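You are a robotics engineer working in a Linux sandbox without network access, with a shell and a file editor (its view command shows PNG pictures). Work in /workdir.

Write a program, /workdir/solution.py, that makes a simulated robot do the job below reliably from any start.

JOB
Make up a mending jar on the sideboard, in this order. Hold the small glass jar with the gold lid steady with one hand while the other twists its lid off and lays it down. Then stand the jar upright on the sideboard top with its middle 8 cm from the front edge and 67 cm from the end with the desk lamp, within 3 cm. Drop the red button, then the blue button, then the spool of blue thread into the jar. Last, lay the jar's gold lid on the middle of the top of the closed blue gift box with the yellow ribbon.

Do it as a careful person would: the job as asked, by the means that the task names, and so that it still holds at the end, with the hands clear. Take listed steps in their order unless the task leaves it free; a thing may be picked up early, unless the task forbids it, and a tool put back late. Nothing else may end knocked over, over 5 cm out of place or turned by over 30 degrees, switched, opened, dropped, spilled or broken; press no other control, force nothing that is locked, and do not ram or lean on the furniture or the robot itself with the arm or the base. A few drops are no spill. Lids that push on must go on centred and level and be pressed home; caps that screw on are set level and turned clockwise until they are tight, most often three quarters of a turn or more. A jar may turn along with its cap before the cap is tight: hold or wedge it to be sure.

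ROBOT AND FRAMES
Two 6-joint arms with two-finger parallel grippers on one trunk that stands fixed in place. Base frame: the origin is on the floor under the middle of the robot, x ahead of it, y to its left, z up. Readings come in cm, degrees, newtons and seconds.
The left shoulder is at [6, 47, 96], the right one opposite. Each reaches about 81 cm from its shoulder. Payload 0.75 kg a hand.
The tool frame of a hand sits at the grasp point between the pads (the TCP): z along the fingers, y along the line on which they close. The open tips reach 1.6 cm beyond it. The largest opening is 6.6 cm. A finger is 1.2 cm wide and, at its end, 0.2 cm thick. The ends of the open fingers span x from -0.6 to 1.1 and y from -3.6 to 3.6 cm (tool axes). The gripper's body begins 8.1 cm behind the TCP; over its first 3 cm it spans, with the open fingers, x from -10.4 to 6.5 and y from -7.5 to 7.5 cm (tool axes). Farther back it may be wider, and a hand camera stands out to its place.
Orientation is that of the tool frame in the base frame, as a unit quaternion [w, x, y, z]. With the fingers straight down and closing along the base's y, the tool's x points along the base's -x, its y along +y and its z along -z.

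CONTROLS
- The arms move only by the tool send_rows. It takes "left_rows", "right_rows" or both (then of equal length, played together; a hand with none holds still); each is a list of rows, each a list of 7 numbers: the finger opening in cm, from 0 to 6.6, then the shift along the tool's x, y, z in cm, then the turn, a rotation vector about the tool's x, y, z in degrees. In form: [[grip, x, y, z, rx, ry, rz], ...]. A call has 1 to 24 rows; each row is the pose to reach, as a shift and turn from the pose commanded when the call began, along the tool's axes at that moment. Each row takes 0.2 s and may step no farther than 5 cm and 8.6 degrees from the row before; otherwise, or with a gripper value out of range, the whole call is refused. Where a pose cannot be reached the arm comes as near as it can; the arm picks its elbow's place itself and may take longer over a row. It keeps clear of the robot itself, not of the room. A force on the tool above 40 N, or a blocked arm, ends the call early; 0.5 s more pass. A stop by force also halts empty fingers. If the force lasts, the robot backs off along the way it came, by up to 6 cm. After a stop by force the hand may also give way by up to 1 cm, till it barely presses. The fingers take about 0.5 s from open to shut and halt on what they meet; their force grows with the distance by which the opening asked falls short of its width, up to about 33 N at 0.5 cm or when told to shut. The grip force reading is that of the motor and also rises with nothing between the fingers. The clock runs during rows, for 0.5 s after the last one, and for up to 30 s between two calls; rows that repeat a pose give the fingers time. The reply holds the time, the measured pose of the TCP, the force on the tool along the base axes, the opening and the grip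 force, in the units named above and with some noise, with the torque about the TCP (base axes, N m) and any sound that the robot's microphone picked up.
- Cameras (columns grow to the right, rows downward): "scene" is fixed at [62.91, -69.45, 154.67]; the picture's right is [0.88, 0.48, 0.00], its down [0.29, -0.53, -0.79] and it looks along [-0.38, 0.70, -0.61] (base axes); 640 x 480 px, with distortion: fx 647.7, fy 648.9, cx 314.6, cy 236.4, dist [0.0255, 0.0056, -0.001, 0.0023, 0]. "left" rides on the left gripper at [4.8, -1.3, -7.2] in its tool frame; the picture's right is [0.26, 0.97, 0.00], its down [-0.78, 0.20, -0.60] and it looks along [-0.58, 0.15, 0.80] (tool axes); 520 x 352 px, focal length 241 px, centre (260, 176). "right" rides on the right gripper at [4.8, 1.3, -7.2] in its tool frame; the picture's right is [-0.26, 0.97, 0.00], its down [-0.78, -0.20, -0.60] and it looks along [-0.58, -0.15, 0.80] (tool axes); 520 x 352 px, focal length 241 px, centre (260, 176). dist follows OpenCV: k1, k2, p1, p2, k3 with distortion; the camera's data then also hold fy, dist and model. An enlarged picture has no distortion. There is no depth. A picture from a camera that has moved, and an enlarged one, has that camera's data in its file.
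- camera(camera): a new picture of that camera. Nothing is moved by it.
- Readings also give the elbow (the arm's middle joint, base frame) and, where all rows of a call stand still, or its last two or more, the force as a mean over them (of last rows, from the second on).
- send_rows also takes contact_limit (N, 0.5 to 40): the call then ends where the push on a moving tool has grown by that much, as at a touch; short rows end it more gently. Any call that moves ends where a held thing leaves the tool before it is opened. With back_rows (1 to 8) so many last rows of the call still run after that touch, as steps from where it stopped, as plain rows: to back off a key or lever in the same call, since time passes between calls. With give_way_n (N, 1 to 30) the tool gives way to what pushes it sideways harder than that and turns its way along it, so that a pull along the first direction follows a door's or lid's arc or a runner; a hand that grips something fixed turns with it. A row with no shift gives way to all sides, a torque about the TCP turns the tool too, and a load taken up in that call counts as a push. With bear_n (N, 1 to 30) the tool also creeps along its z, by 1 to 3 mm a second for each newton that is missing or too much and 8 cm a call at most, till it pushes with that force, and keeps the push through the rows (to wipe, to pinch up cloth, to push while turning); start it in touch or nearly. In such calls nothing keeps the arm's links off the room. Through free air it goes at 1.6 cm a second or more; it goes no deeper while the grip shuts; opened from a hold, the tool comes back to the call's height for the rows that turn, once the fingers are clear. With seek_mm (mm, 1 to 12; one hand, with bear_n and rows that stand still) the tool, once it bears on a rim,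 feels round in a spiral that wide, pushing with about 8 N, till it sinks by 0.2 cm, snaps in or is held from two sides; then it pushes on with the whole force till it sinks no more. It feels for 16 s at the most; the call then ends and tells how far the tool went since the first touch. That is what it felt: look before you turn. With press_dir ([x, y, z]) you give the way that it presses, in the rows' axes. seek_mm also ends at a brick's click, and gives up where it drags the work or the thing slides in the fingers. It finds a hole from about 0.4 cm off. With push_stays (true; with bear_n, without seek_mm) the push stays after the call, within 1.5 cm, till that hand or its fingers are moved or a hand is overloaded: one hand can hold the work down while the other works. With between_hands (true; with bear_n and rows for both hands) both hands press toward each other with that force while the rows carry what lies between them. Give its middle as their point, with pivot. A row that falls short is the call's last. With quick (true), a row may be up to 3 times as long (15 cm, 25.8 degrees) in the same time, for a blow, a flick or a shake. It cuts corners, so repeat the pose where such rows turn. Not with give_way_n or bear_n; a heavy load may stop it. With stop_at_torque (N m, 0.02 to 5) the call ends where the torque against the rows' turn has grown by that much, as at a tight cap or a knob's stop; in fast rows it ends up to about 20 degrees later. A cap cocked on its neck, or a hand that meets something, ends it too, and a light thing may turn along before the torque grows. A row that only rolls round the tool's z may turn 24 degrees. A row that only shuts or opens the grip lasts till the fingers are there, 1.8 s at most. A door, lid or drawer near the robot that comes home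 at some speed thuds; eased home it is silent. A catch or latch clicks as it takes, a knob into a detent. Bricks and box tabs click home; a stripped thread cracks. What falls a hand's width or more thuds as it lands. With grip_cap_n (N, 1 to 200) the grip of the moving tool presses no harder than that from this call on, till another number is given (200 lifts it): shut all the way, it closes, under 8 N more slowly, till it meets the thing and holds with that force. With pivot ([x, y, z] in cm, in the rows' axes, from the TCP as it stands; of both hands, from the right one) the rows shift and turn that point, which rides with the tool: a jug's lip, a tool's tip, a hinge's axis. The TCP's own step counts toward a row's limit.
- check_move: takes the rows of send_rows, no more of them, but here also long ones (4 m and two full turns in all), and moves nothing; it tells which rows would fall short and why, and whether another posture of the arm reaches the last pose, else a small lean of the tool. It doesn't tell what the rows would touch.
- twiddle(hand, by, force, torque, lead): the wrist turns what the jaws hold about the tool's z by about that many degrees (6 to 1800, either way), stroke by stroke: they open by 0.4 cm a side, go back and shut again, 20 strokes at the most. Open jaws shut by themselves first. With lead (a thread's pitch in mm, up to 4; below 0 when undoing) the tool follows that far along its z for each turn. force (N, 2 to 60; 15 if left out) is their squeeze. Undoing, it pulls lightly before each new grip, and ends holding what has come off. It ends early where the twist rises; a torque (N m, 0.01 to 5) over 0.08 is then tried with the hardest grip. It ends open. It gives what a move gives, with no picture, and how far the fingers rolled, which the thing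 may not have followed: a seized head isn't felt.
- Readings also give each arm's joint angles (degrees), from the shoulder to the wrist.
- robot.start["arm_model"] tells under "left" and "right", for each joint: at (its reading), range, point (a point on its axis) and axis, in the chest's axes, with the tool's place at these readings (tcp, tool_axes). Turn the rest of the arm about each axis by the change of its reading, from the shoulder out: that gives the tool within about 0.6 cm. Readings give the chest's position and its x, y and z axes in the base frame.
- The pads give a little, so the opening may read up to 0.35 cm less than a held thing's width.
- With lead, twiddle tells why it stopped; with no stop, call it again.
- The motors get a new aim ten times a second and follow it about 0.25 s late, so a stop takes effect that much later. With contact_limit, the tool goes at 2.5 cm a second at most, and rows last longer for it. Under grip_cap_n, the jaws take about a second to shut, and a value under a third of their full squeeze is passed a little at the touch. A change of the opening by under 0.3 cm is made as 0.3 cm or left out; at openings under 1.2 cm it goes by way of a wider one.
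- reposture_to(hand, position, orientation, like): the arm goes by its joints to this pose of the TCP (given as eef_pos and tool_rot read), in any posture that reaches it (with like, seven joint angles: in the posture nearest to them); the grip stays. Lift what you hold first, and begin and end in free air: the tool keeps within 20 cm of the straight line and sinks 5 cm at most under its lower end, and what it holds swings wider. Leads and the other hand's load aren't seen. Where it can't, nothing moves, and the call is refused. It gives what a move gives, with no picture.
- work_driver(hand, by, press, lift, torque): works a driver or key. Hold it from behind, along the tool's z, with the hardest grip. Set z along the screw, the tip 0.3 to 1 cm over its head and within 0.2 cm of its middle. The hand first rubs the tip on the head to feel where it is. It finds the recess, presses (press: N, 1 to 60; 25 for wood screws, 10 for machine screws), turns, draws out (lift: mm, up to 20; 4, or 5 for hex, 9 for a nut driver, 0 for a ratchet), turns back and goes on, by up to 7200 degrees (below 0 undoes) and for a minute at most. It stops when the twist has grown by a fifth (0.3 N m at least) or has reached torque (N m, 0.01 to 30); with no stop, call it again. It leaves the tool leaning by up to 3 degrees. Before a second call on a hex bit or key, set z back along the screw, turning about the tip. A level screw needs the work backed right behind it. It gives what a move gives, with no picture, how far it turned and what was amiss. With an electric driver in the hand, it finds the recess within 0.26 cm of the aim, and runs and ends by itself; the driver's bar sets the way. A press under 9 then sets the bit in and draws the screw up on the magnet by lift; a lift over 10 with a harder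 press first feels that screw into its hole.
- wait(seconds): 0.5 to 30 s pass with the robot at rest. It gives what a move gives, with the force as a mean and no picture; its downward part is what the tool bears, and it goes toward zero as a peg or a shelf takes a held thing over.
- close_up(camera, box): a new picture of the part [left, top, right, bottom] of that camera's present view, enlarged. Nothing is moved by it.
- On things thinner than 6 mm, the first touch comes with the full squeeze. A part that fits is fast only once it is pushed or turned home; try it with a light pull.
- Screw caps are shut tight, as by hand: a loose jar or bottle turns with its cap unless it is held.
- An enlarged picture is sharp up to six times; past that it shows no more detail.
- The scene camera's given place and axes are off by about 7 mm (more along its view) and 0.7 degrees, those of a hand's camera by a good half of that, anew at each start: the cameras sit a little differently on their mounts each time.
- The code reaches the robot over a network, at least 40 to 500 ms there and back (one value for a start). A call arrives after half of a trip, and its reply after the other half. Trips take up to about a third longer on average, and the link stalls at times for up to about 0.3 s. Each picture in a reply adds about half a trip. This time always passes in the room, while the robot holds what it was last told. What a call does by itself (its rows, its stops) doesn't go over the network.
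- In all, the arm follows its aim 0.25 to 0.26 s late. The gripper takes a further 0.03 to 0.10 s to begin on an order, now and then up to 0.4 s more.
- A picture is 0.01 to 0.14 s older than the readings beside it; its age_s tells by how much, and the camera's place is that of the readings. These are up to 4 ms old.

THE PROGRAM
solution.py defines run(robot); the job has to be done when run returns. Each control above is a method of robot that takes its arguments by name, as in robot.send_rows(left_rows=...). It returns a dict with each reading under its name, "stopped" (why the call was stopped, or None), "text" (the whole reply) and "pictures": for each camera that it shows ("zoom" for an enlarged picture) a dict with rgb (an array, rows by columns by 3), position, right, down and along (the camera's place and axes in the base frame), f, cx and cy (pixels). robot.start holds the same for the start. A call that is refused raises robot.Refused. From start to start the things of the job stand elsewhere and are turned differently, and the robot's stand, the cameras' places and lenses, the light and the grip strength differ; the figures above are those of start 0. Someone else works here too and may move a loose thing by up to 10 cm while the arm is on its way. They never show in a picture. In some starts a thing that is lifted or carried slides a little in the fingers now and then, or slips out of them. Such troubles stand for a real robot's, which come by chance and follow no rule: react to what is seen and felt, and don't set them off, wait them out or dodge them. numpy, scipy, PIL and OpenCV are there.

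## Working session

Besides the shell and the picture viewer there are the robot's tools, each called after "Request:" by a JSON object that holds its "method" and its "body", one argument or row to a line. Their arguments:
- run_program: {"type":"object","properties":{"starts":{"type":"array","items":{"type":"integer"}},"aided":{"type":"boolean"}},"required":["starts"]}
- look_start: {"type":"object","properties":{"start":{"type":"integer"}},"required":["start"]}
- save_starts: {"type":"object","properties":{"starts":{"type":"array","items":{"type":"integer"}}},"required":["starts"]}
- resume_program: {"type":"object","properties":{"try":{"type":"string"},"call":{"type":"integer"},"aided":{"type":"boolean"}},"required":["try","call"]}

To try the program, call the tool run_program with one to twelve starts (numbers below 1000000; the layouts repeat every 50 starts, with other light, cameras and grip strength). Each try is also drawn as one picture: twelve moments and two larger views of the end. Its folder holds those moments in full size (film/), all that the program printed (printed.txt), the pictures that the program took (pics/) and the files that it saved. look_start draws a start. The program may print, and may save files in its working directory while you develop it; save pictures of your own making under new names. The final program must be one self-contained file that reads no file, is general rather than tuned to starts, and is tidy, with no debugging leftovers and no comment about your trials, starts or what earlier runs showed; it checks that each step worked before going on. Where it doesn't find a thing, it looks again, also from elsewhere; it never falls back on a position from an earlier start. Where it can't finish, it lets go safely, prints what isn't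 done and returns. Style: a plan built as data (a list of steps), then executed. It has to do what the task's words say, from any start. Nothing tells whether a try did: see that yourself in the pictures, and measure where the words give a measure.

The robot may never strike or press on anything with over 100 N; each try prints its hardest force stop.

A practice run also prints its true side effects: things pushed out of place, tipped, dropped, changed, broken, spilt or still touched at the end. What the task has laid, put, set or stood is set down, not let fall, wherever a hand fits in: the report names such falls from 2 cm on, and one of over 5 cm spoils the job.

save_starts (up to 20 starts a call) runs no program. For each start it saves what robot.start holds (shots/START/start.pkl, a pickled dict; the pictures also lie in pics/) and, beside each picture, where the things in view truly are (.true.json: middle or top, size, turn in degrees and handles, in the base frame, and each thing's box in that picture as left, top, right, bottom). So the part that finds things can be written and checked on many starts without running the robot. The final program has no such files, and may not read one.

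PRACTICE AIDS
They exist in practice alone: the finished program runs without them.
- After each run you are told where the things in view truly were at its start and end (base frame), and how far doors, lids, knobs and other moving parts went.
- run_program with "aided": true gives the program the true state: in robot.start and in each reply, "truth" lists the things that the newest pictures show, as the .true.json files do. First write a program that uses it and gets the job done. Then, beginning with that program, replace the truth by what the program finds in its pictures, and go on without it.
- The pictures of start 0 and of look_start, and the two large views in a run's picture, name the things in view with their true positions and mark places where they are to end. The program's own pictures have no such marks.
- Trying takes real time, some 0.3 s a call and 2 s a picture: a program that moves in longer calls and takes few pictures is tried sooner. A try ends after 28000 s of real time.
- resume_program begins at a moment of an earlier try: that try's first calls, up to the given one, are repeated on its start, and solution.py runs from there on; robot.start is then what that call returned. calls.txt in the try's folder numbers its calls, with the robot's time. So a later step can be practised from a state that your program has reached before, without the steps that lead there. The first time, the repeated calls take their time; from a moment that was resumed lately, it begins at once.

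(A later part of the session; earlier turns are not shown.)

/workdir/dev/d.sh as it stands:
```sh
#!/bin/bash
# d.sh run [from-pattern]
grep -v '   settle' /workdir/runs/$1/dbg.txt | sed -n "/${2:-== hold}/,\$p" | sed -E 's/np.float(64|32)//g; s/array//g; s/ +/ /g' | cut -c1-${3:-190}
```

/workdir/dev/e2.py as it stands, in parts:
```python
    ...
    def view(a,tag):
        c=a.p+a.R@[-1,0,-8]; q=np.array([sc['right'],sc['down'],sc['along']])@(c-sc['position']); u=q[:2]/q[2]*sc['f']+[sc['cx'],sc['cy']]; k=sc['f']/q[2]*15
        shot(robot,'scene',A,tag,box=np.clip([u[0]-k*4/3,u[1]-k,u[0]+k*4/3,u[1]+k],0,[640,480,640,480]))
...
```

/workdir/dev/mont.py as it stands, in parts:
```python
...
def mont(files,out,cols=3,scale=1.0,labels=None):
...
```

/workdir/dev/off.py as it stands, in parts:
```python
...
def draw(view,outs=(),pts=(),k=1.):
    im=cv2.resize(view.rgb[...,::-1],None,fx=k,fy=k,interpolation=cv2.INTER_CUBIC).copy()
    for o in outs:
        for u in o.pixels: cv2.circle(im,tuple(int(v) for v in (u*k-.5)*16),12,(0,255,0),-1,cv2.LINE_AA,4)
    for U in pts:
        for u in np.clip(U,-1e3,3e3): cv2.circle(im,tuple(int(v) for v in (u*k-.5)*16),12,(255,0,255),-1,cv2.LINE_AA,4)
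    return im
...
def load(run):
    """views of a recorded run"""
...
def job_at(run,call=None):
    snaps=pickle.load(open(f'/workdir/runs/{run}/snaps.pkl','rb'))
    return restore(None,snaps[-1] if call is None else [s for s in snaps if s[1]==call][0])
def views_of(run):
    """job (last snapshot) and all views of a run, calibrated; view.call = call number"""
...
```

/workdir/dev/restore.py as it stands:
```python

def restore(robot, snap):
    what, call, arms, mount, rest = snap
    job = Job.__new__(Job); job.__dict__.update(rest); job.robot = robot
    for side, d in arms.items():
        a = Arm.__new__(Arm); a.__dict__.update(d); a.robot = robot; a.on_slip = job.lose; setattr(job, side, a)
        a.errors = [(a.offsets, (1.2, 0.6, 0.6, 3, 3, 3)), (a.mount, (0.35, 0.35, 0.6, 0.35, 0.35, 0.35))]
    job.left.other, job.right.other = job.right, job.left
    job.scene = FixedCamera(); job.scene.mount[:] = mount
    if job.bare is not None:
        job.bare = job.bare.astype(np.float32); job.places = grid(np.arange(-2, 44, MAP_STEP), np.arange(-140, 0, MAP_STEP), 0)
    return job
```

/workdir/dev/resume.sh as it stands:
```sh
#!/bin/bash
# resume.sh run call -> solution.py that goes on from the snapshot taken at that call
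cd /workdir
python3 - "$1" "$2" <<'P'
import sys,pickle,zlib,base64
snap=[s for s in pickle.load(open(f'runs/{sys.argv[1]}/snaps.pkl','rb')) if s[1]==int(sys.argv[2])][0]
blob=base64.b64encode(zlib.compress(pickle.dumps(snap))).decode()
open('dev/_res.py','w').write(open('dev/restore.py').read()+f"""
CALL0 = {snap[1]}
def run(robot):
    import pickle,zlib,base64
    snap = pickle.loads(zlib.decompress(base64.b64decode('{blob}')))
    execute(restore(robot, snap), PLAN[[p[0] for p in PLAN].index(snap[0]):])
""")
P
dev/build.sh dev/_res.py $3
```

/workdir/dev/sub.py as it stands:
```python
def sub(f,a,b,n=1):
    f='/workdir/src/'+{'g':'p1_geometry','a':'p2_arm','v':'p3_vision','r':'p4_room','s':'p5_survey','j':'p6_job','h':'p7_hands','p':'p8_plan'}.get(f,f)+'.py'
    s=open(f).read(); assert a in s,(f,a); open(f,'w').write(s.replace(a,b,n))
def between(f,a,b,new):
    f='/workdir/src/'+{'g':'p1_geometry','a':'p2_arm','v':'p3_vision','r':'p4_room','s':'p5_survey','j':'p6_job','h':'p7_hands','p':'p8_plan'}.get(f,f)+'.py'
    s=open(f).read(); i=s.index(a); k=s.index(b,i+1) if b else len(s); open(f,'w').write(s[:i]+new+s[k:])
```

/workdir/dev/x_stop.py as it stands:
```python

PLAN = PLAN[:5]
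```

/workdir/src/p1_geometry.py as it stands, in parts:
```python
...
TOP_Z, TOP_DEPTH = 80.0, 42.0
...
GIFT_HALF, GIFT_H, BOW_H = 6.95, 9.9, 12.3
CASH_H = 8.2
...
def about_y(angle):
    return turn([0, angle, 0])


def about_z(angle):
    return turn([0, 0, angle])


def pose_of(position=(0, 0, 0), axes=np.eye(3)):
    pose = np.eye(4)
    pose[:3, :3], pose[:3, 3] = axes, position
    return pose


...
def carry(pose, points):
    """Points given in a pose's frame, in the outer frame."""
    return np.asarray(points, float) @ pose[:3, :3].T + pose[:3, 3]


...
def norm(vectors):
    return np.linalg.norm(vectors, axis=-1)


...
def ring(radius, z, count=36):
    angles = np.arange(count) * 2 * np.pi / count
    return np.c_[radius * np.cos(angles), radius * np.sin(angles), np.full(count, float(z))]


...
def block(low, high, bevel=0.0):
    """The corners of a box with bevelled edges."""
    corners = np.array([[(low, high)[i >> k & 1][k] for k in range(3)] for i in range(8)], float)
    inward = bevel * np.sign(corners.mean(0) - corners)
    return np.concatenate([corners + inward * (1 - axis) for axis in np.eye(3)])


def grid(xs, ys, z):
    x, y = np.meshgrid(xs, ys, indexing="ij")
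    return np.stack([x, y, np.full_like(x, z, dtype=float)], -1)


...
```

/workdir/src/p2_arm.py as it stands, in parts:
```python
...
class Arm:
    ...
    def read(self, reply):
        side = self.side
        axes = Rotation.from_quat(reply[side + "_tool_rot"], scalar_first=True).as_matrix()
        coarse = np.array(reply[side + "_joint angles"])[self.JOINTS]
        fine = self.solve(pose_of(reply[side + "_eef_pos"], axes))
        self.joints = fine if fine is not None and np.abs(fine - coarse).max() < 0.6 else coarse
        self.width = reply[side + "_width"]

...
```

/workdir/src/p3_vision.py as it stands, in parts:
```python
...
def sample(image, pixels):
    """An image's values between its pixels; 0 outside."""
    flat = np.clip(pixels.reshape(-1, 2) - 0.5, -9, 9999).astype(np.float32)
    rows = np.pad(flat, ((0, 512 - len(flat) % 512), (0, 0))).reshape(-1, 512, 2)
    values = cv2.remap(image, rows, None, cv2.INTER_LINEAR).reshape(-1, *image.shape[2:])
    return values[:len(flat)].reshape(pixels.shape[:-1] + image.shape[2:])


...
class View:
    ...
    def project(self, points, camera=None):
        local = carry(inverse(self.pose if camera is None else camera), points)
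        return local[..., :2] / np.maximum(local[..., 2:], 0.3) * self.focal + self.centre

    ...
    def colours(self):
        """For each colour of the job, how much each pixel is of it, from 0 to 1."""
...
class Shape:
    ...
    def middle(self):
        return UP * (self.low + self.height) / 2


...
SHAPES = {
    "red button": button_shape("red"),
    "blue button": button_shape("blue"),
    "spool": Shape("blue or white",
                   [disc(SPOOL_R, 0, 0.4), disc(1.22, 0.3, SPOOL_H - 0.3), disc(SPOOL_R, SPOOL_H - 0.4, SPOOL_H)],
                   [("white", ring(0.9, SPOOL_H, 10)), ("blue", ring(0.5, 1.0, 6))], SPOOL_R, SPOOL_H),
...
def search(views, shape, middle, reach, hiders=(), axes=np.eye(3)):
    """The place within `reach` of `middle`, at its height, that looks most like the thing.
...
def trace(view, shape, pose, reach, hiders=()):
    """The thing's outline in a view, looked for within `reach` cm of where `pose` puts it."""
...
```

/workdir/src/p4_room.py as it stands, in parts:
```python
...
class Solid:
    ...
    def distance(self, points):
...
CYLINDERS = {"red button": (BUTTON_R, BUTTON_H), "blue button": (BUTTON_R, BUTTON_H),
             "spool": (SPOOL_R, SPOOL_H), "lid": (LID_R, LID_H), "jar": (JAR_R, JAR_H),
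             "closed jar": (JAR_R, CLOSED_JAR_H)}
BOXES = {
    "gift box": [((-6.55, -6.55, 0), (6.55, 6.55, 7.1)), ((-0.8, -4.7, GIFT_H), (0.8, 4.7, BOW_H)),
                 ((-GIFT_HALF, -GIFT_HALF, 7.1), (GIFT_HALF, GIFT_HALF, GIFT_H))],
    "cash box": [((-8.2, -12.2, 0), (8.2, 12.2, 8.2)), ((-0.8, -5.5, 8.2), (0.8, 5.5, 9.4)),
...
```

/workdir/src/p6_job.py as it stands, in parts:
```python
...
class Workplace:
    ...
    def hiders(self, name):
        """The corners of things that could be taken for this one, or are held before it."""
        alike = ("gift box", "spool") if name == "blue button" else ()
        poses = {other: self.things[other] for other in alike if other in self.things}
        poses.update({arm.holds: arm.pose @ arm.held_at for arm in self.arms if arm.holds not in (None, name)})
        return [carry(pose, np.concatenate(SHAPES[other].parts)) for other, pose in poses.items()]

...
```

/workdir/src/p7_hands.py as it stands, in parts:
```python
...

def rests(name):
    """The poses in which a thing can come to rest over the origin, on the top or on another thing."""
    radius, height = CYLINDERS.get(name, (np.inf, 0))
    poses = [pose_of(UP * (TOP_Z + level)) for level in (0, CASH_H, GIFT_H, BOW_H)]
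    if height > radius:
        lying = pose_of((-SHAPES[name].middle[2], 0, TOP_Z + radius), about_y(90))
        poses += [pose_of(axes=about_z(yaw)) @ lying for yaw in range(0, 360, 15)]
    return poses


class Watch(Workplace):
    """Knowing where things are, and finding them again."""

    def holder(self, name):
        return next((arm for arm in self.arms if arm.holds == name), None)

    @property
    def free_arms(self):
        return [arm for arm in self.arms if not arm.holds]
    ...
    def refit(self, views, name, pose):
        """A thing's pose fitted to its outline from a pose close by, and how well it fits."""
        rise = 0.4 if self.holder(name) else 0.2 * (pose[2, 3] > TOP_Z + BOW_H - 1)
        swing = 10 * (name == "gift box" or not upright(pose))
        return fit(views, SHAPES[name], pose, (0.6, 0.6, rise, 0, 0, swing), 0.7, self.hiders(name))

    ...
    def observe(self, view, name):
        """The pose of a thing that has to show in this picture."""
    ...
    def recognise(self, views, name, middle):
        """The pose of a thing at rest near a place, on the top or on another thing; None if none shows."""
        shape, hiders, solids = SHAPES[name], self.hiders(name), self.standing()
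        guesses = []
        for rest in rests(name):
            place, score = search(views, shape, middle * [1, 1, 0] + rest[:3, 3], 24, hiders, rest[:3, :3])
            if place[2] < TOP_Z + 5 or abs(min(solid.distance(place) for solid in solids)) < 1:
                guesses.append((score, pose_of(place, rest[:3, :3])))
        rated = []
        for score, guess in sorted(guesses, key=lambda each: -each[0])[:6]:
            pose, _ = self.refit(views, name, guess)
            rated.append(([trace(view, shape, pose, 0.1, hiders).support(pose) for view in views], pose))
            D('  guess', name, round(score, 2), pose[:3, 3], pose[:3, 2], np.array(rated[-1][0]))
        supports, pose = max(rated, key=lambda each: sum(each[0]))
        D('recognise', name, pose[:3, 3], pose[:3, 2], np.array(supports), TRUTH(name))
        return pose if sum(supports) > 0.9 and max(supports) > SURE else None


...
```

Request:
{"method": "run_program", "body": {
  "starts": [101,105,112],
  "aided": true
}}

```text
start 101: the program ran to its end; ended at 662 s after 323 calls; force stops 1, the hardest at 40 N; side effects: jar small tipped; picture: runs/028_start101/film.png
truly, at the start (base frame, cm): small honey jar middle [45.0, 13.0, 95.5], turned -90.0 degrees; sideboard top top [49.8, -4.0, 80.0], turned -90.0 degrees; coat button middle [30.5, 1.2, 80.2], turned 31.0 degrees; jar small top [45.0, 13.0, 92.7], turned -90.0 degrees; coat button middle [45.9, 0.6, 80.2], turned -23.0 degrees; thread spool middle [42.6, -16.1, 82.1], turned 51.0 degrees; small honey jar lid middle [45.0, 13.0, 98.2], turned -90.0 degrees; gift box lid middle [45.0, 13.0, 89.7], turned -90.0 degrees; fifty pence till key middle [41.0, -46.4, 93.4], slid to -0.0 (shut 0.0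, open 0.4); one pound fifty till key middle [41.0, -52.0, 93.4], slid to -0.0 (shut 0.0, open 0.4); twenty pence till key middle [41.0, -40.8, 93.4], slid to -0.0 (shut 0.0, open 0.4); clear till key middle [41.0, -57.6, 93.4], slid to -0.0 (shut 0.0, open 0.4); cash till key middle [41.0, -63.2, 93.4], slid to -0.0 (shut 0.0, open 0.4); shop till middle [48.0, -52.0, 90.2], turned -90.0 degrees; till drawer middle [42.6, -52.0, 83.2], slid to 0.0 (shut 0.0, open 15.0); gift box middle [45.0, 13.0, 84.8], turned -90.0 degrees
truly, at the end (base frame, cm): small honey jar middle [40.4, 13.0, 92.8], turned -92.0 degrees; sideboard top top [49.8, -4.0, 80.0], turned -90.0 degrees; coat button middle [30.5, 1.2, 80.2], turned 31.0 degrees; jar small top [43.2, 12.9, 92.8], turned -92.0 degrees; coat button middle [33.2, 4.5, 80.2], turned -4.0 degrees; thread spool middle [42.6, -16.1, 82.1], turned 51.0 degrees; small honey jar lid middle [37.7, 13.1, 92.8], turned -92.0 degrees; gift box lid middle [45.0, 13.0, 89.7], turned -90.0 degrees; twenty pence till key middle [41.0, -40.8, 93.4], slid to -0.0 (shut 0.0, open 0.4); fifty pence till key middle [41.0, -46.4, 93.4], slid to -0.0 (shut 0.0, open 0.4); one pound fifty till key middle [41.0, -52.0, 93.4], slid to -0.0 (shut 0.0, open 0.4); coin middle [34.0, -28.0, 80.1], turned -90.0 degrees; coin middle [36.0, -24.0, 80.1], turned -90.0 degrees; coin middle [34.0, -20.0, 80.1], turned -90.0 degrees; coin middle [36.0, -16.0, 80.1], turned -90.0 degrees
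truly, parts that move: fifty pence till key slides from 0 (shut) to 4 (open) mm: -0 at the start, -0 to -0 on the way, -0 at the end; one pound fifty till key slides from 0 (shut) to 4 (open) mm: -0 at the start, -0 to -0 on the way, -0 at the end; twenty pence till key slides from 0 (shut) to 4 (open) mm: -0 at the start, -0 to -0 on the way, -0 at the end; clear till key slides from 0 (shut) to 4 (open) mm: -0 at the start, -0 to -0 on the way, -0 at the end; cash till key slides from 0 (shut) to 4 (open) mm: -0 at the start, -0 to -0 on the way, -0 at the end; till drawer slides from 0 (shut) to 150 (open) mm: 0 at the start, 0 to 0 on the way, 0 at the end; desk lamp switch slides from 0 (shut) to 2 (open) mm: -0 at the start, -0 to -0 on the way, -0 at the end; cash box key turns from 0 (shut) to 90 (open) degrees: 0 at the start, 0 to 0 on the way, 0 at the end
hold the jar steady: the closed jar has slipped out of the fingers
hold the jar steady: the closed jar is nowhere to be seen
hold the jar steady: the closed jar is nowhere to be seen
hold the jar steady: the closed jar is not where it was
hold the jar steady: no hand can get at the closed jar
Not done: hold the jar steady; twist its lid off; lay the lid down; stand the jar on its spot; drop the red button into the jar; drop the blue button into the jar; drop the spool into the jar; lay the lid on the gift box; draw the hands clear

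start 105: the program ran to its end; ended at 946 s after 541 calls; force stops 0; side effects: none; picture: runs/028_start105/film.png
truly, at the start (base frame, cm): small honey jar middle [45.0, 3.0, 95.5], turned -90.0 degrees; sideboard top top [49.8, -14.0, 80.0], turned -90.0 degrees; coat button middle [46.5, -10.9, 80.2], turned 71.0 degrees; jar small top [45.0, 3.0, 92.7], turned -90.0 degrees; coat button middle [30.8, -15.4, 80.2], turned 48.0 degrees; thread spool middle [44.2, -20.3, 82.1], turned 78.0 degrees; small honey jar lid middle [45.0, 3.0, 98.2], turned -90.0 degrees; gift box lid middle [45.0, 3.0, 89.7], turned -90.0 degrees; coin middle [36.0, -26.0, 80.1], turned -90.0 degrees; cash box key middle [48.9, -23.1, 83.6], turned to 0.0 degrees (shut 0.0, open 90.0); gift box middle [45.0, 3.0, 84.8], turned -90.0 degrees; coin middle [34.0, -30.0, 80.1], turned -90.0 degrees; cash box lid middle [57.8, -23.0, 87.6], turned to -0.0 degrees (shut 0.0, open 105.0); coin middle [36.0, -34.0, 80.1], turned -90.0 degrees; twenty pence till key middle [41.0, -50.8, 93.4], slid to -0.0 (shut 0.0, open 0.4); coin middle [34.0, -38.0, 80.1], turned -90.0 degrees
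truly, at the end (base frame, cm): small honey jar middle [37.3, -11.2, 83.2], turned -122.0 degrees; sideboard top top [49.8, -14.0, 80.0], turned -90.0 degrees; coat button middle [37.0, -10.2, 81.8], turned 23.0 degrees; jar small top [37.3, -11.2, 80.4], turned -122.0 degrees; coat button middle [30.8, -15.4, 80.2], turned 48.0 degrees; thread spool middle [44.2, -20.3, 82.1], turned 78.0 degrees; small honey jar lid middle [43.1, -27.4, 80.8], turned 7.0 degrees; gift box lid middle [45.0, 3.0, 89.7], turned -90.0 degrees; twenty pence till key middle [41.0, -50.8, 93.4], slid to -0.0 (shut 0.0, open 0.4); coin middle [34.0, -30.0, 80.1], turned -90.0 degrees; coin middle [34.0, -38.0, 80.1], turned -90.0 degrees; coin middle [36.0, -34.0, 80.1], turned -90.0 degrees; coin middle [36.0, -26.0, 80.1], turned -90.0 degrees; fifty pence till key middle [41.0, -56.4, 93.4], slid to -0.0 (shut 0.0, open 0.4); one pound fifty till key middle [41.0, -62.0, 93.4], slid to -0.0 (shut 0.0, open 0.4)
truly, parts that move: cash box key turns from 0 (shut) to 90 (open) degrees: 0 at the start, 0 to 0 on the way, 0 at the end; cash box lid turns from 0 (shut) to 105 (open) degrees: -0 at the start, -0 to -0 on the way, -0 at the end; twenty pence till key slides from 0 (shut) to 4 (open) mm: -0 at the start, -0 to -0 on the way, -0 at the end; fifty pence till key slides from 0 (shut) to 4 (open) mm: -0 at the start, -0 to -0 on the way, -0 at the end; one pound fifty till key slides from 0 (shut) to 4 (open) mm: -0 at the start, -0 to -0 on the way, -0 at the end; top sideboard drawer slides from 0 (shut) to 308 (open) mm: 0 at the start, 0 to 0 on the way, 0 at the end; clear till key slides from 0 (shut) to 4 (open) mm: -0 at the start, -0 to -0 on the way, -0 at the end; till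 drawer slides from 0 (shut) to 150 (open) mm: 0 at the start, 0 to 0 on the way, 0 at the end
hold the jar steady: the jar has slid in the fingers
drop the red button into the jar: the red button does not show in the jar
drop the red button into the jar: the red button is nowhere to be seen
drop the red button into the jar: the red button is nowhere to be seen
drop the red button into the jar: the red button is nowhere to be seen
drop the red button into the jar: the red button is nowhere to be seen
Not done: drop the red button into the jar; drop the blue button into the jar; drop the spool into the jar; lay the lid on the gift box; draw the hands clear

start 112: the program ran to its end; ended at 551 s after 318 calls; force stops 0; side effects: none; picture: runs/028_start112/film.png
truly, at the start (base frame, cm): small honey jar middle [45.0, 8.0, 95.5], turned -90.0 degrees; sideboard top top [49.8, -9.0, 80.0], turned -90.0 degrees; coat button middle [43.7, -15.8, 80.2], turned 5.0 degrees; jar small top [45.0, 8.0, 92.7], turned -90.0 degrees; coat button middle [45.4, -10.4, 80.2], turned 78.0 degrees; thread spool middle [40.8, -24.3, 82.1], turned -63.0 degrees; small honey jar lid middle [45.0, 8.0, 98.2], turned -90.0 degrees; gift box lid middle [45.0, 8.0, 89.7], turned -90.0 degrees; desk lamp middle [50.1, 49.0, 102.8], turned -90.0 degrees; coin middle [36.0, -21.0, 80.1], turned -90.0 degrees; coin middle [34.0, -25.0, 80.1], turned -90.0 degrees; cash box key middle [48.9, -18.1, 83.6], turned to 0.0 degrees (shut 0.0, open 90.0); coin middle [36.0, -29.0, 80.1], turned -90.0 degrees; coin middle [34.0, -33.0, 80.1], turned -90.0 degrees; twenty pence till key middle [41.0, -45.8, 93.4], slid to -0.0 (shut 0.0, open 0.4); cash box lid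 middle [57.7, -18.0, 87.6], turned to -0.0 degrees (shut 0.0, open 105.0)
truly, at the end (base frame, cm): small honey jar middle [36.9, -5.8, 83.2], turned -109.0 degrees; sideboard top top [49.8, -9.0, 80.0], turned -90.0 degrees; coat button middle [37.0, -5.8, 80.6], turned 65.0 degrees; jar small top [36.9, -5.8, 80.4], turned -109.0 degrees; coat button middle [37.1, -5.9, 81.1], turned 127.0 degrees; thread spool middle [36.9, -5.9, 83.5], turned -42.0 degrees; small honey jar lid middle [45.4, 8.2, 92.9], turned 156.0 degrees; gift box lid middle [45.1, 8.0, 89.7], turned -90.0 degrees; twenty pence till key middle [41.0, -45.8, 93.4], slid to -0.0 (shut 0.0, open 0.4); fifty pence till key middle [41.0, -51.4, 93.4], slid to -0.0 (shut 0.0, open 0.4); coin middle [34.0, -33.0, 80.1], turned -90.0 degrees; coin middle [34.0, -25.0, 80.1], turned -90.0 degrees; coin middle [36.0, -29.0, 80.1], turned -90.0 degrees; one pound fifty till key middle [41.0, -57.0, 93.4], slid to -0.0 (shut 0.0, open 0.4); coin middle [36.0, -21.0, 80.1], turned -90.0 degrees
truly, parts that move: cash box key turns from 0 (shut) to 90 (open) degrees: 0 at the start, 0 to 0 on the way, 0 at the end; twenty pence till key slides from 0 (shut) to 4 (open) mm: -0 at the start, -0 to -0 on the way, -0 at the end; cash box lid turns from 0 (shut) to 105 (open) degrees: -0 at the start, -0 to -0 on the way, -0 at the end; fifty pence till key slides from 0 (shut) to 4 (open) mm: -0 at the start, -0 to -0 on the way, -0 at the end; one pound fifty till key slides from 0 (shut) to 4 (open) mm: -0 at the start, -0 to -0 on the way, -0 at the end; clear till key slides from 0 (shut) to 4 (open) mm: -0 at the start, -0 to -0 on the way, -0 at the end; desk lamp switch slides from 0 (shut) to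 2 (open) mm: -0 at the start, -0 to -0 on the way, -0 at the end; top sideboard drawer slides from 0 (shut) to 308 (open) mm: 0 at the start, 0 to 0 on the way, 0 at the end
hold the jar steady: the jar has slid in the fingers
lay the lid on the gift box: the lid has slipped out of the fingers
lay the lid on the gift box: the lid has slipped out of the fingers
```

```bash
cd /workdir; dev/d.sh 028_start105 '== drop the red' 170 | grep -v '   touch' | sed -n 1,40p; python3 - <<'E'
exec(open('/workdir/dev/off.py').read())
run='028_start105'
job,views=views_of(run)
snaps=pickle.load(open(f'/workdir/runs/{run}/snaps.pkl','rb'))
c=[s[1] for s in snaps if s[0].startswith('drop the red')]
vs=[v for v in views if c[1]-20<v.call<c[1]+20]
ims=[]
jar=job.things['jar']
for v in vs:
    u=v.project(jar[:3,3]+[0,0,3]); 
    x,y=int(np.clip(u[0]-60,0,v.rgb.shape[1]-120)),int(np.clip(u[1]-60,0,v.rgb.shape[0]-120))
    ims.append(cv2.resize(v.rgb[y:y+120,x:x+120,::-1],None,fx=2,fy=2,interpolation=cv2.INTER_CUBIC))
mont(ims[:12],'/workdir/dev/m1.png',4,1.0,[v.call for v in vs])
E
```

```text
== drop the red button into the jar 193
pick red button ('right', ([35.09, 1.97, 81.72]), (16.0), 4.4, (1.7), (0.43), ([-0.27, -0.02, 0.96]))
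travel right [33.17 1.81 88.44] 2 -0.3 1.4 [ 66. 40. 64. -15. 68. 65.]
spot red button [35.18 2. 80. ] [0.1 0.03 0. ] 1.0 [([35.3, 1.8], 80.0, 0), ([30.8, -15.4], 80.0, 0)]
spot red button [35.12 2.06 80. ] [-0.06 0.06 0. ] 1.0 [([35.3, 1.8], 80.0, 0), ([30.8, -15.4], 80.0, 0)]
 touch 0.35 [ 0.09 0.12 -0.02]
width 2.64 [ 0.17 0.22 -0.03]
lift [0. 0. 2.] [0. 0. 0. 0.]
grasp red button [ 0.05 0.02 -0.1 ] 0.0 0.7 [35.01 2. 82.07] [([35.2, 1.8], 82.0, 2), ([30.8, -15.4], 80.0, 0)]
release red button (([ 37.46, -11.11, 89.61]), (1.5), (0.18), ([-0.27, -0.03, 0.96]))
travel right [ 37.46 -11.11 89.61] 19 -0.1 0.7 [ 54. 22. 93. -15. 55. 56.]
grasp red button [ 0.01 0.01 -0.02] 0.0 0.7 [ 37.31 -11.23 87.77] [([37.4, -11.5], 87.7, 3), ([30.8, -15.4], 80.0, 0)]
spot jar [ 37.26 -10.94 80. ] [-0.01 0.17 0. ] 0.77 [([37.3, -11.2], 80.0, 0)]
spot jar [ 37.28 -10.94 80. ] [ 0.02 -0. 0. ] 1.0 [([37.3, -11.2], 80.0, 0)]
in jar red button 0.05
travel right [ 31.57 -14.5 106. ] 1 2.5 4.2 [52. 11. 76. 0. 93. 3.]
spot jar [ 37.33 -11.06 80. ] [ 0.05 -0.12 0. ] 1.0 [([37.3, -11.2], 80.0, 0)]
in jar red button 0.11
travel right [ 33.06 -28.5 106. ] 1 2.5 4.2 [ 24. -13. 107. 18. 77. -63.]
spot jar [ 37.4 -11.17 80. ] [ 0.06 -0.11 0. ] 1.0 [([37.3, -11.2], 80.0, 0)]
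in jar red button 0.06
travel right [ 30.1 -5.24 106. ] 1 2.5 4.2 [ 63. 21. 62. -8. 91. 114.]
spot jar [ 37.32 -10.88 80. ] [-0.07 0.29 0. ] 1.0 [([37.3, -11.2], 80.0, 0)]
in jar red button 0.07
TROUBLE the red button does not show in the jar 232
== drop the red button into the jar 232
travel right [ 31.64 -14.43 106. ] 1 2.5 4.2 [52. 11. 76. 0. 93. 3.]
spot jar [ 37.35 -11.06 80. ] [ 0.02 -0.18 0. ] 1.0 [([37.3, -11.2], 80.0, 0)]
in jar red button 0.08
travel right [ 33.12 -28.44 106. ] 1 2.5 4.2 [ 24. -13. 107. 18. 77. -63.]
spot jar [ 37.39 -11.13 80. ] [ 0.05 -0.07 0. ] 1.0 [([37.3, -11.2], 80.0, 0)]
in jar red button 0.06
travel right [ 30.17 -5.17 106. ] 1 2.5 4.2 [ 63. 21. 61. -8. 92. 114.]
spot jar [ 37.31 -10.9 80. ] [-0.09 0.23 0. ] 1.0 [([37.3, -11.2], 80.0, 0)]
in jar red button 0.05
travel right [ 16.32 -32.26 114. ] 1 2.5 4.2 [ 55. -31. 103. -0. 108. -0.]
travel right [ 31.57 -14.5 106. ] 1 2.5 4.2 [52. 11. 76. -0. 93. 3.]
travel right [ 33.06 -28.5 106. ] 1 2.5 4.2 [ 24. -13. 107. 18. 77. -63.]
travel right [ 30.1 -5.24 106. ] 1 2.5 4.2 [ 63. 21. 62. -8. 91. 114.]
 guess red button 0.66 [37.46 -8.65 80. ] [0. 0. 1.] [0. 0.3 0.31 0. ]
```

View /workdir/dev/m1.png

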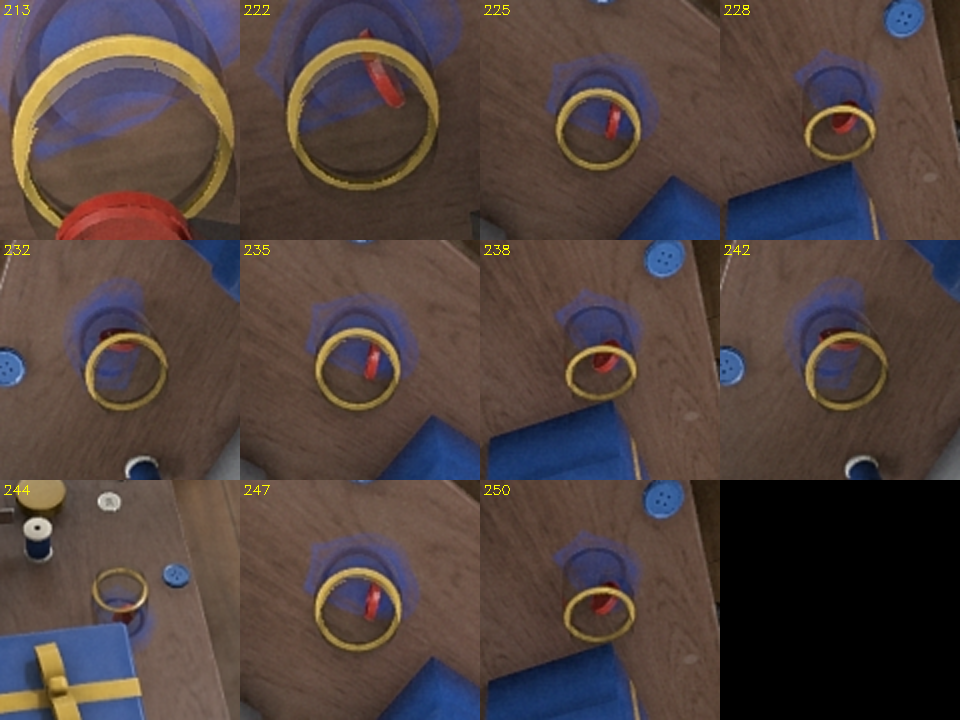

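```bash
cd /workdir; cat > dev/t19.py <<'E'
exec(open('/workdir/dev/off.py').read())
def D(*a): pass
rows=[]
for d in sorted(glob.glob('/workdir/runs/02[1-8]_start*')):
    run=d.split('/')[-1]
    try:
        job,views=views_of(run); snaps=pickle.load(open(d+'/snaps.pkl','rb'))
    except Exception as e: print(run,'skip',str(e)[:40]); continue
    if 'jar' not in job.things: continue
    c=[s[1] for s in snaps if s[0].startswith('drop the red')]
    if not c: continue
    job.left.holds=job.right.holds=None
    for v in views:
        if v.call<=c[0] or not v.on_hand or v.width<3.0: continue
        T=v.truth or []; J=[t for t in T if t['name']=='small honey jar']
        if not J: continue
        jc=np.array(J[0]['centre'][:2])
        cam=v.pose[:3,3]
        if norm(cam[:2]-job.things['jar'][:2,3])>0.75*(cam[2]-80): continue
        pose,sup=job.refit([v],'jar',job.things['jar'])
        if sup<0.4: continue
        nb=sum(t['name']=='coat button' and norm(np.array(t['centre'][:2])-jc)<2.3 and t['centre'][2]<85 for t in T)
        ns=sum(t['name']=='thread spool' and norm(np.array(t['centre'][:2])-jc)<2.3 and t['centre'][2]<86 for t in T)
        def sh(col,r,zs):
            p=np.concatenate([grid(np.arange(-2.4,2.5,.2),np.arange(-2.4,2.5,.2),z).reshape(-1,3) for z in zs]);p=p[norm(p[:,:2])<r]
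            return float(sample(v.colours[col],v.project(carry(pose,p))).mean())
        rows.append((run,v.call,nb,ns,sh('red',2.2,(.7,1.5)),sh('blue',2.2,(.7,1.5)),sh('white',2.2,(3.5,5)),sh('blue or white',2.2,(3.5,5)),sh('white',2.2,(.7,1.5))))
pickle.dump(rows,open('/tmp/rows.pkl','wb'))
for nb,ns in ((0,0),(1,0),(2,0),(2,1),(1,1),(0,1)):
    R=[r for r in rows if r[2]==nb and r[3]==ns]
    if not R: continue
    A=np.array([r[4:] for r in R]); print(nb,ns,len(R))
    for k,n in enumerate(('red','blue','white','bw','whitelow')): print('   ',n,np.percentile(A[:,k],[0,5,50,95,100]).round(3).tolist(),R[A[:,k].argmin()][:2],R[A[:,k].argmax()][:2])
E
python3 dev/t19.py
```

```text
0 0 14
    red [0.0, 0.0, 0.0, 0.0, 0.0] ('027_start100', 201) ('027_start100', 201)
    blue [0.0, 0.0, 0.0, 0.0, 0.0] ('027_start100', 201) ('027_start110', 193)
    white [0.0, 0.0, 0.001, 0.002, 0.002] ('027_start100', 201) ('027_start110', 190)
    bw [0.0, 0.0, 0.001, 0.002, 0.002] ('027_start100', 201) ('027_start110', 190)
    whitelow [0.0, 0.0, 0.003, 0.009, 0.009] ('027_start100', 201) ('027_start110', 197)
1 0 81
    red [0.024, 0.027, 0.098, 0.313, 0.382] ('028_start105', 242) ('027_start110', 231)
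    blue [0.0, 0.0, 0.0, 0.0, 0.001] ('021_start54', 155) ('028_start105', 222)
    white [0.0, 0.0, 0.0, 0.006, 0.012] ('027_start100', 269) ('024_start78', 163)
    bw [0.0, 0.0, 0.0, 0.006, 0.012] ('027_start100', 269) ('024_start78', 163)
    whitelow [0.0, 0.0, 0.002, 0.012, 0.015] ('026_start75', 235) ('028_start105', 225)
2 0 34
    red [0.0, 0.0, 0.021, 0.11, 0.236] ('021_start54', 186) ('023_start14', 156)
    blue [0.047, 0.144, 0.255, 0.382, 0.402] ('023_start14', 156) ('021_start62', 177)
    white [0.0, 0.0, 0.004, 0.013, 0.014] ('024_start70', 187) ('024_start78', 192)
    bw [0.027, 0.036, 0.167, 0.294, 0.296] ('026_start79', 200) ('021_start60', 184)
    whitelow [0.0, 0.001, 0.009, 0.03, 0.035] ('024_start70', 187) ('024_start67', 176)
2 1 26
    red [0.0, 0.0, 0.002, 0.069, 0.082] ('021_start54', 212) ('024_start69', 264)
    blue [0.009, 0.018, 0.116, 0.217, 0.237] ('028_start112', 235) ('021_start66', 240)
    white [0.013, 0.043, 0.46, 0.544, 0.547] ('024_start69', 264) ('028_start112', 235)
    bw [0.107, 0.111, 0.55, 0.593, 0.617] ('026_start75', 316) ('021_start61', 205)
    whitelow [0.039, 0.044, 0.246, 0.605, 0.677] ('024_start69', 236) ('021_start62', 200)
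1 1 1
    red [0.0, 0.0, 0.0, 0.0, 0.0] ('027_start100', 387) ('027_start100', 387)
    blue [0.103, 0.103, 0.103, 0.103, 0.103] ('027_start100', 387) ('027_start100', 387)
    white [0.485, 0.485, 0.485, 0.485, 0.485] ('027_start100', 387) ('027_start100', 387)
    bw [0.558, 0.558, 0.558, 0.558, 0.558] ('027_start100', 387) ('027_start100', 387)
    whitelow [0.27, 0.27, 0.27, 0.27, 0.27] ('027_start100', 387) ('027_start100', 387)
```

```bash
cd /workdir; cat > /tmp/e.py <<'E'
import sys; sys.path.insert(0,'dev')
from sub import *
between('p','''        heights = (4.0, 4.8, 5.6)''','''    def lies_in_jar''','''        heights, least = ((3.5, 5.0), 0.06) if name == "spool" else ((0.7, 1.5), 0.015)  # it may be on edge
        points = np.concatenate([ring(radius, z) for radius in np.arange(0.3, 2.2, 0.3) for z in heights])
        pixels = view.project(carry(self.observe(view, "jar"), points))
        share = sample(view.colours[SHAPES[name].marks[0][0]], pixels).mean()
        D('in jar', name, round(share, 3))
        return share > least

''')
E
python3 /tmp/e.py; dev/d.sh 028_start101 '== hold' 190 | grep -v '   touch' | grep -v guess| sed -n 1,50p; for s in 105 112; do dev/d.sh 028_start$s '== hold' 190 | sed -n 1,28p; done
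```

```text
== hold the jar steady 78
pick closed jar ('left', ([44.37, 13.21, 94.59]), (85.0), 6.6, (1.5), (1.17), ([-1. , 0. , 0.09]))
travel right [ 16.34 -32.27 113.98] 1 2.5 4.2 [ 55. -31. 103. 0. 108. -0.]
travel left [37.39 13.21 95.2 ] 1 1.4 3.1 [ 71. 24. 119. -102. 75. -36.]
spot closed jar [44.71 13.24 92.27] [-0.13 0.03 0.06] 0.97 [([45.0, 13.0], 92.3, 0)]
spot closed jar [44.78 13.24 92.25] [ 0.07 0.01 -0.02] 1.0 [([45.0, 13.0], 92.3, 0)]
width 5.51 [ 0.01 -0.13 0.03]
lift [0. 0. 2.] [0. 0. 0. 0.]
INJECT closed jar left lift [44.35 13.56 97.5 ]
TROUBLE the closed jar has slipped out of the fingers 93
== hold the jar steady 93
travel left [ 16.34 32.25 113.98] 1 1.4 3.1 [ 55. -31. 103. -0. 108. 0.]
travel left [ 40.14 15.88 106. ] 1 2.5 4.2 [42. 21. 61. -0. 98. 1.]
travel left [ 39.51 28.92 106. ] 1 1.5 3.2 [ 20. -4. 97. 17. 76. -59.]
travel left [ 37.5 9.05 106. ] 1 1.3 3.0 [ 54. 24. 58. -8. 93. 112.]
recognise closed jar [54.54 9.17 82.8 ] [-0.98 -0.2 0. ] [0. 0.69 0.07 0. ] [([40.4, 13.0], 89.3, 90)]
travel left [ 16.34 32.25 113.98] 1 2.5 4.2 [ 55. -31. 103. -0. 108. 0.]
travel right [ 30.29 -6.71 106. ] 1 2.5 4.2 [59. 23. 57. -0. 99. 2.]
travel right [ 40.24 -6.96 106. ] 1 2.5 4.2 [ 44. 25. 57. 15. 85. -48.]
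travel right [ 27.94 -2.66 106. ] 1 2.5 4.2 [ 67. 24. 58. -8. 92. 109.]
recognise closed jar [43.07 24.38 82.8 ] [-1. 0.03 0. ] [0.72 0. 0. 0. 0. 0.04 0. ] [([40.4, 13.0], 89.3, 90)]
travel right [ 38.2 -12.58 106. ] 1 2.5 4.2 [47. 24. 57. -0. 99. 2.]
travel right [ 39.47 -24.8 106. ] 1 2.5 4.2 [ 26. -0. 93. 17. 76. -56.]
travel right [ 35.74 -7.42 106. ] 1 2.5 4.2 [ 56. 24. 57. -8. 93. 111.]
recognise closed jar [43.49 7.11 89.9 ] [0. 0. 1.] [0.17 0.11 0.03 0. ] [([40.4, 13.0], 89.3, 90)]
travel right [ 16.34 -32.27 113.98] 1 2.5 4.2 [ 55. -31. 103. -0. 108. -0.]
travel left [ 32.37 7.73 106. ] 1 2.5 4.2 [ 56. 24. 56. -0. 100. 1.]
travel left [ 42.4 8.93 106. ] 1 2.5 4.2 [ 41. 25. 57. 15. 85. -49.]
travel left [ 29.2 3.08 106. ] 1 2.5 4.2 [ 65. 24. 57. -8. 93. 109.]
recognise closed jar [36.86 12.59 88.2 ] [0. 0. 1.] [0.18 0. 0.17 0. 0.12 0. 0.37] [([40.4, 13.0], 89.3, 90)]
travel left [ 39.47 35.68 106. ] 1 0.0 0.0 [19. -1. 92. -0. 90. 2.]
travel left [ 33.57 47.34 106. ] 44 -0.5 -0.0 [-14. -23. 115. 18. 80. -68.]
travel left [ 41.2 27.71 106. ] 1 -0.0 0.0 [ 33. 4. 86. -8. 85. 116.]
recognise closed jar [43.17 25.01 82.8 ] [-0.99 -0.13 0. ] [0.72 0. 0. 0. ] [([40.4, 13.0], 89.3, 90)]
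travel left [ 16.34 32.25 113.98] 1 1.7 3.4 [ 55. -31. 103. 0. 108. -0.]
travel right [ 25.17 -3.83 106. ] 1 2.5 4.2 [ 66. 24. 56. -0. 100. 1.]
travel right [ 33.12 -1.98 106. ] 1 2.5 4.2 [ 54. 24. 58. 14. 84. -46.]
travel right [ 23.15 -0.31 106. ] 1 2.5 4.2 [ 73. 24. 57. -7. 92. 107.]
recognise closed jar [50.09 15.65 80. ] [0. 0. 1.] [0.19 0. 0. 0. 0.19 0.25 0.1 ] [([40.4, 13.0], 89.3, 90)]
TROUBLE the closed jar is nowhere to be seen 162
== hold the jar steady 162
travel right [ 16.34 -32.27 113.98] 1 2.5 4.2 [ 55. -31. 103. -0. 108. -0.]
travel left [ 40.14 15.88 106. ] 1 2.5 4.2 [42. 21. 61. 0. 98. 1.]
travel left [ 39.51 28.92 106. ] 1 1.5 3.2 [ 20. -4. 97. 17. 76. -59.]
travel left [ 37.5 9.05 106. ] 1 1.5 3.2 [ 54. 24. 58. -8. 93. 112.]
recognise closed jar [54.49 8.53 82.8 ] [-0.99 -0.14 0. ] [0. 0.78 0.07 0. ] [([40.4, 13.0], 89.3, 90)]
travel left [ 16.34 32.25 113.98] 1 2.5 4.2 [ 55. -31. 103. -0. 108. 0.]
travel right [ 30.29 -6.71 106. ] 1 2.5 4.2 [59. 23. 57. 0. 99. 2.]
travel right [ 40.24 -6.96 106. ] 1 2.5 4.2 [ 44. 25. 57. 15. 85. -48.]
travel right [ 27.94 -2.66 106. ] 1 2.5 4.2 [ 67. 24. 58. -8. 92. 109.]
== hold the jar steady 72
pick closed jar ('left', ([44.65, 3.2 , 94.6 ]), (85.0), 6.6, (1.6), (1.02), ([-1. , 0. , 0.09]))
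travel right [ 16.32 -32.26 114. ] 1 2.1 3.8 [ 55. -31. 103. 0. 108. 0.]
travel left [37.68 3.2 95.21] 4 1.4 3.1 [ 75. 36. 94. -96. 75. -49.]
spot closed jar [44.81 3.19 92.16] [-0.31 -0.01 -0.06] 0.87 [([45.0, 3.0], 92.3, 0)]
spot closed jar [44.88 3.16 92.09] [ 0.07 -0.03 -0.07] 1.0 [([45.0, 3.0], 92.3, 0)]
width 5.51 [ 0.06 -0.08 0.05]
lift [0. 0. 2.] [0.08 0. 0. 0. ]
INJECT closed jar left lift [45.08 4.89 96.82]
grasp closed jar [-1.59 -0.03 0.11] 0.4 0.7 [44.82 3.16 92.19] [([45.0, 2.9], 92.3, 0)]
TROUBLE the jar has slid in the fingers 89
== hold the jar steady 89
grasp closed jar [-0. -0. 0.01] 0.1 0.68 [44.83 3.18 92.18] [([45.0, 3.0], 92.3, 0)]
release closed jar (([44.6 , 3.15, 96.26]), (3.1), (0.31), ([-1. , 0. , 0.08]))
travel left [44.6 3.15 98.26] 1 0.0 0.0 [ 67. 36. 87. -99. 68. -55.]
grasp closed jar [-0. -0. 0.01] 0.1 0.67 [45.11 2.99 94.39] [([45.2, 2.8], 94.4, 1)]
 touch 0.35 [-0.19 0.01 0.25]
spot closed jar [44.82 2.95 92.17] [-0.07 -0.21 -0.13] 1.0 [([44.9, 2.7], 92.3, 0)]
pick closed jar ('left', ([44.35, 2.95, 94.54]), (85.0), 6.6, (1.5), (1.02), ([-1. , 0. , 0.09]))
travel left [37.38 2.95 95.15] 1 1.2 2.9 [ 75. 37. 94. -96. 76. -49.]
spot closed jar [44.75 2.92 92.13] [-0.08 -0.03 -0.04] 1.0 [([44.9, 2.7], 92.3, 0)]
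spot closed jar [44.81 2.94 92.13] [0.07 0.02 0. ] 0.97 [([44.9, 2.7], 92.3, 0)]
width 5.45 [ 0.16 -0.15 -0. ]
lift [0. 0. 2.] [0.03 0. 0. 0. ]
grasp closed jar [-0.02 0.03 0.01] 0.3 0.77 [44.62 2.7 94.29] [([44.8, 2.5], 94.4, 0)]
release closed jar (([ 40.6 , -13. , 93.37]), (1.7), (0.31), ([-0.86, 0.5 , 0.08]))
travel left [ 40.6 -13. 93.37] 5 0.0 0.9 [ 71. 51. 69. -116. 46. -51.]
grasp closed jar [ 0.02 0.01 -0.04] 0.2 0.78 [ 40.74 -13.22 90.82] [([40.9, -13.5], 90.9, 1)]
== hold the jar steady 42
pick closed jar ('left', ([44.58, 7.88, 94.58]), (85.0), 6.6, (1.5), (1.12), ([-1. , 0. , 0.09]))
travel left [37.61 7.88 95.19] 1 1.4 3.1 [ 73. 30. 107. -99. 75. -43.]
spot closed jar [44.94 7.86 92.31] [-0.12 -0.02 0.11] 0.85 [([45.0, 8.0], 92.3, 0)]
spot closed jar [45.01 7.88 92.28] [ 0.07 0.02 -0.03] 0.97 [([45.0, 8.0], 92.3, 0)]
width 5.48 [-0.02 -0.07 -0.01]
lift [0. 0. 2.] [0. 0. 0. 0.]
INJECT closed jar left lift [45.58 9.86 98.12]
grasp closed jar [-1.48 -0.02 0.04] 0.1 0.75 [45.04 7.82 92.43] [([45.1, 7.9], 92.3, 0)]
TROUBLE the jar has slid in the fingers 56
== hold the jar steady 56
grasp closed jar [-0. -0. 0.01] 0.0 0.75 [45.05 7.84 92.52] [([45.1, 7.9], 92.4, 0)]
release closed jar (([44.54, 7.85, 96.17]), (3.1), (0.31), ([-1. , 0.01, 0.09]))
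travel left [44.54 7.85 98.17] 1 0.0 0.0 [ 64. 30. 100. -104. 67. -49.]
grasp closed jar [-0. -0. 0.01] 0.2 0.7 [44.99 7.82 94.07] [([45.0, 7.9], 94.0, 0)]
 touch 0.35 [0.05 0.07 0.01]
spot closed jar [45.08 7.85 92.35] [-0.02 -0.07 0.05] 1.0 [([45.1, 8.0], 92.3, 0)]
pick closed jar ('left', ([44.61, 7.85, 94.73]), (85.0), 6.6, (1.7), (1.12), ([-1. , 0. , 0.09]))
travel left [37.64 7.85 95.34] 1 1.4 3.1 [ 73. 30. 106. -99. 75. -43.]
spot closed jar [45.08 7.84 92.33] [-0.01 -0.01 -0.02] 1.0 [([45.1, 8.0], 92.3, 0)]
spot closed jar [45.13 7.82 92.32] [ 0.05 -0.01 -0.02] 0.97 [([45.1, 8.0], 92.3, 0)]
width 5.45 [ 0.03 -0.09 0.02]
lift [0. 0. 2.] [0. 0. 0. 0.]
grasp closed jar [-0.01 -0.03 -0.08] 0.2 0.9 [45.16 7.88 94.31] [([45.1, 8.0], 94.2, 0)]
release closed jar (([ 40.16, -12.3 , 93.39]), (1.8), (0.42), ([-0.86, 0.51, 0.09]))
travel left [ 40.16 -12.3 93.39] 5 0.1 1.1 [ 71. 49. 73. -117. 46. -49.]
grasp closed jar [0. 0.01 0. ] 0.1 0.8 [ 40.6 -12.73 91.39] [([40.7, -12.7], 91.3, 1)]
== twist its lid off 88
```

```bash
cd /workdir; cat > /tmp/e.py <<'E'
import sys; sys.path.insert(0,'dev')
from sub import *
between('h','def rests(name):','class Watch','''def rests(name):
    """The poses in which a thing can come to rest, each with the height of what it rests on."""
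    radius, height = CYLINDERS.get(name, (np.inf, 0))
    poses = [(np.eye(4), TOP_Z + level) for level in (0, CASH_H, GIFT_H, BOW_H)]
    if height > radius:
        lying = pose_of((-SHAPES[name].middle[2], 0, radius), about_y(90))
        poses += [(pose_of(axes=about_z(yaw)) @ lying, level)
                  for yaw in range(0, 360, 15) for level in (TOP_Z, TOP_Z + GIFT_H)]
    return poses


''')
between('h','''        guesses = []
        for rest in''','''        rated = []''','''        if shape.colour == "goldish" and "gift box" in self.things:
            hiders.append(carry(self.things["gift box"], block(*BOW)))
        guesses = []
        for rest, level in rests(name):
            axes, foot = rest[:3, :3], rest[:3, 3]
            place, score = search(views, shape, np.r_[middle[:2], level] + foot, 24, hiders, axes)
            under = np.r_[(place + axes @ shape.middle)[:2], level]
            if level == TOP_Z or abs(min(solid.distance(under) for solid in solids)) < 1.5:
                guesses.append((score, pose_of(place, axes)))
''')
sub('r','''BOXES = {
    "gift box": [((-6.55, -6.55, 0), (6.55, 6.55, 7.1)), ((-0.8, -4.7, GIFT_H), (0.8, 4.7, BOW_H)),
''','''BOW = (-0.8, -4.7, GIFT_H), (0.8, 4.7, BOW_H)
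BOXES = {
    "gift box": [((-6.55, -6.55, 0), (6.55, 6.55, 7.1)), BOW,
''')
E
python3 /tmp/e.py
cat > /tmp/t.py <<'E'
exec(open('/workdir/dev/off.py').read())
run,name='028_start101','closed jar'
job,views=views_of(run)
j2=job_at(run,93); job.things=j2.things; job.left.holds=None; job.right.holds=None
vs=[v for v in views if v.call>93]
t=time.time(); r=job.recognise(vs[:4],name,job.things['gift box'][:3,3]); print(time.time()-t)
mont([draw(v,[trace(v,SHAPES[name],r,0.1)] if r is not None else []) for v in vs[:4]],'/workdir/dev/m1.png',2,0.9)
E
python3 /tmp/t.py 2>&1 | cut -c1-150
```

```text
  guess closed jar 3.53 [43.43 13.17 92.7 ] [-1.    0.03  0.  ] [0.76 0.83 0.38 0.87]
  guess closed jar 3.31 [32.14 13.48 92.71] [ 1.   -0.03  0.  ] [0.76 0.83 0.38 0.87]
  guess closed jar 3.3 [43.43 13.19 92.7 ] [-1.    0.02  0.  ] [0.76 0.85 0.38 0.87]
  guess closed jar 3.25 [32.13 13.46 92.72] [ 1.   -0.02  0.  ] [0.72 0.85 0.38 0.87]
  guess closed jar 3.19 [43.43 13.15 92.7 ] [-1.    0.03  0.  ] [0.76 0.83 0.36 0.85]
  guess closed jar 3.07 [32.14 13.51 92.71] [ 1.   -0.03  0.  ] [0.76 0.83 0.38 0.87]
recognise closed jar [43.43 13.19 92.7 ] [-1.    0.02  0.  ] [0.76 0.85 0.38 0.87] 
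3.7077836990356445
```

View /workdir/dev/m1.png

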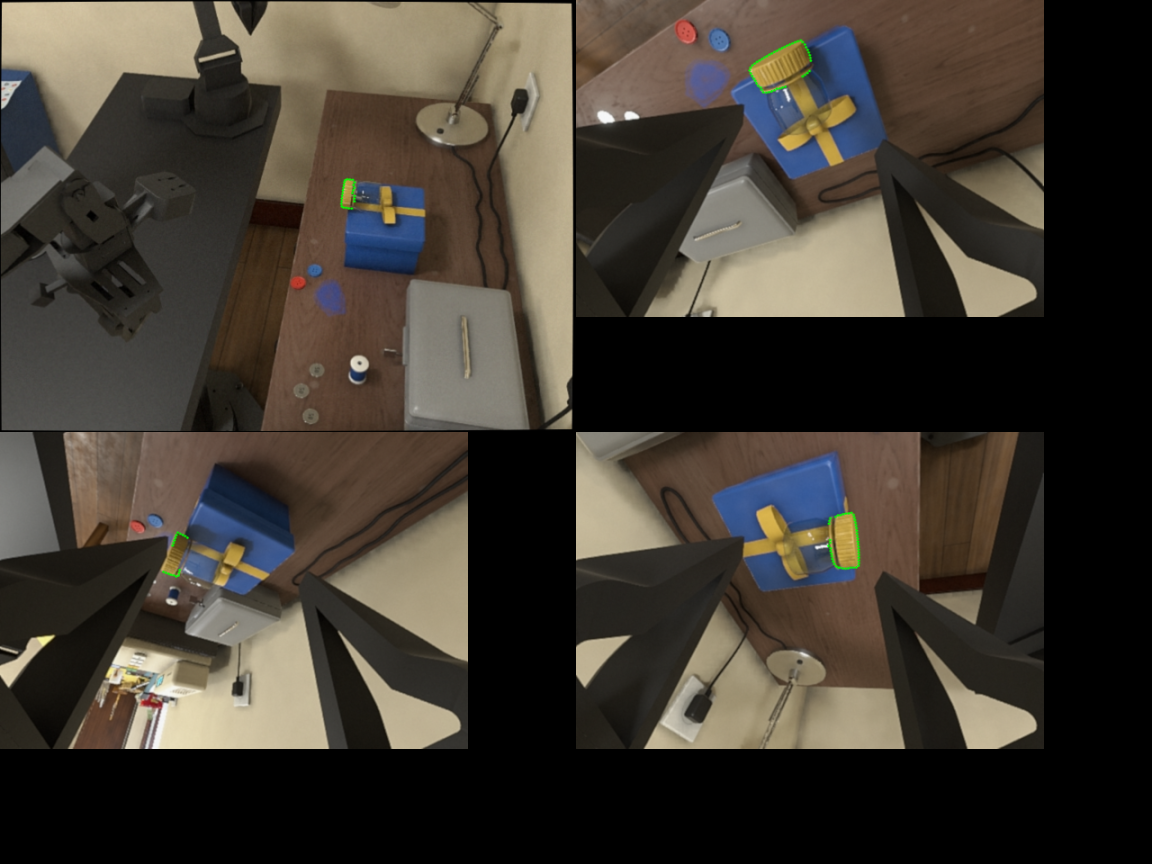

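```bash
cd /workdir; cat > /tmp/e.py <<'E'
import sys; sys.path.insert(0,'dev')
from sub import *
sub('h','''np.r_[(place + axes @ shape.middle)[:2], level]''','''np.r_[(place + axes[:, 2] * shape.height / 2)[:2], level]''')
sub('h','''solids)) < 1.5:''','''solids)) < 1:''')
E
python3 /tmp/e.py; echo 'PLAN = PLAN[:4]' > dev/x_stop.py; dev/resume.sh 028_start101 93 dev/x_stop.py
```

```text
1951 solution.py
```

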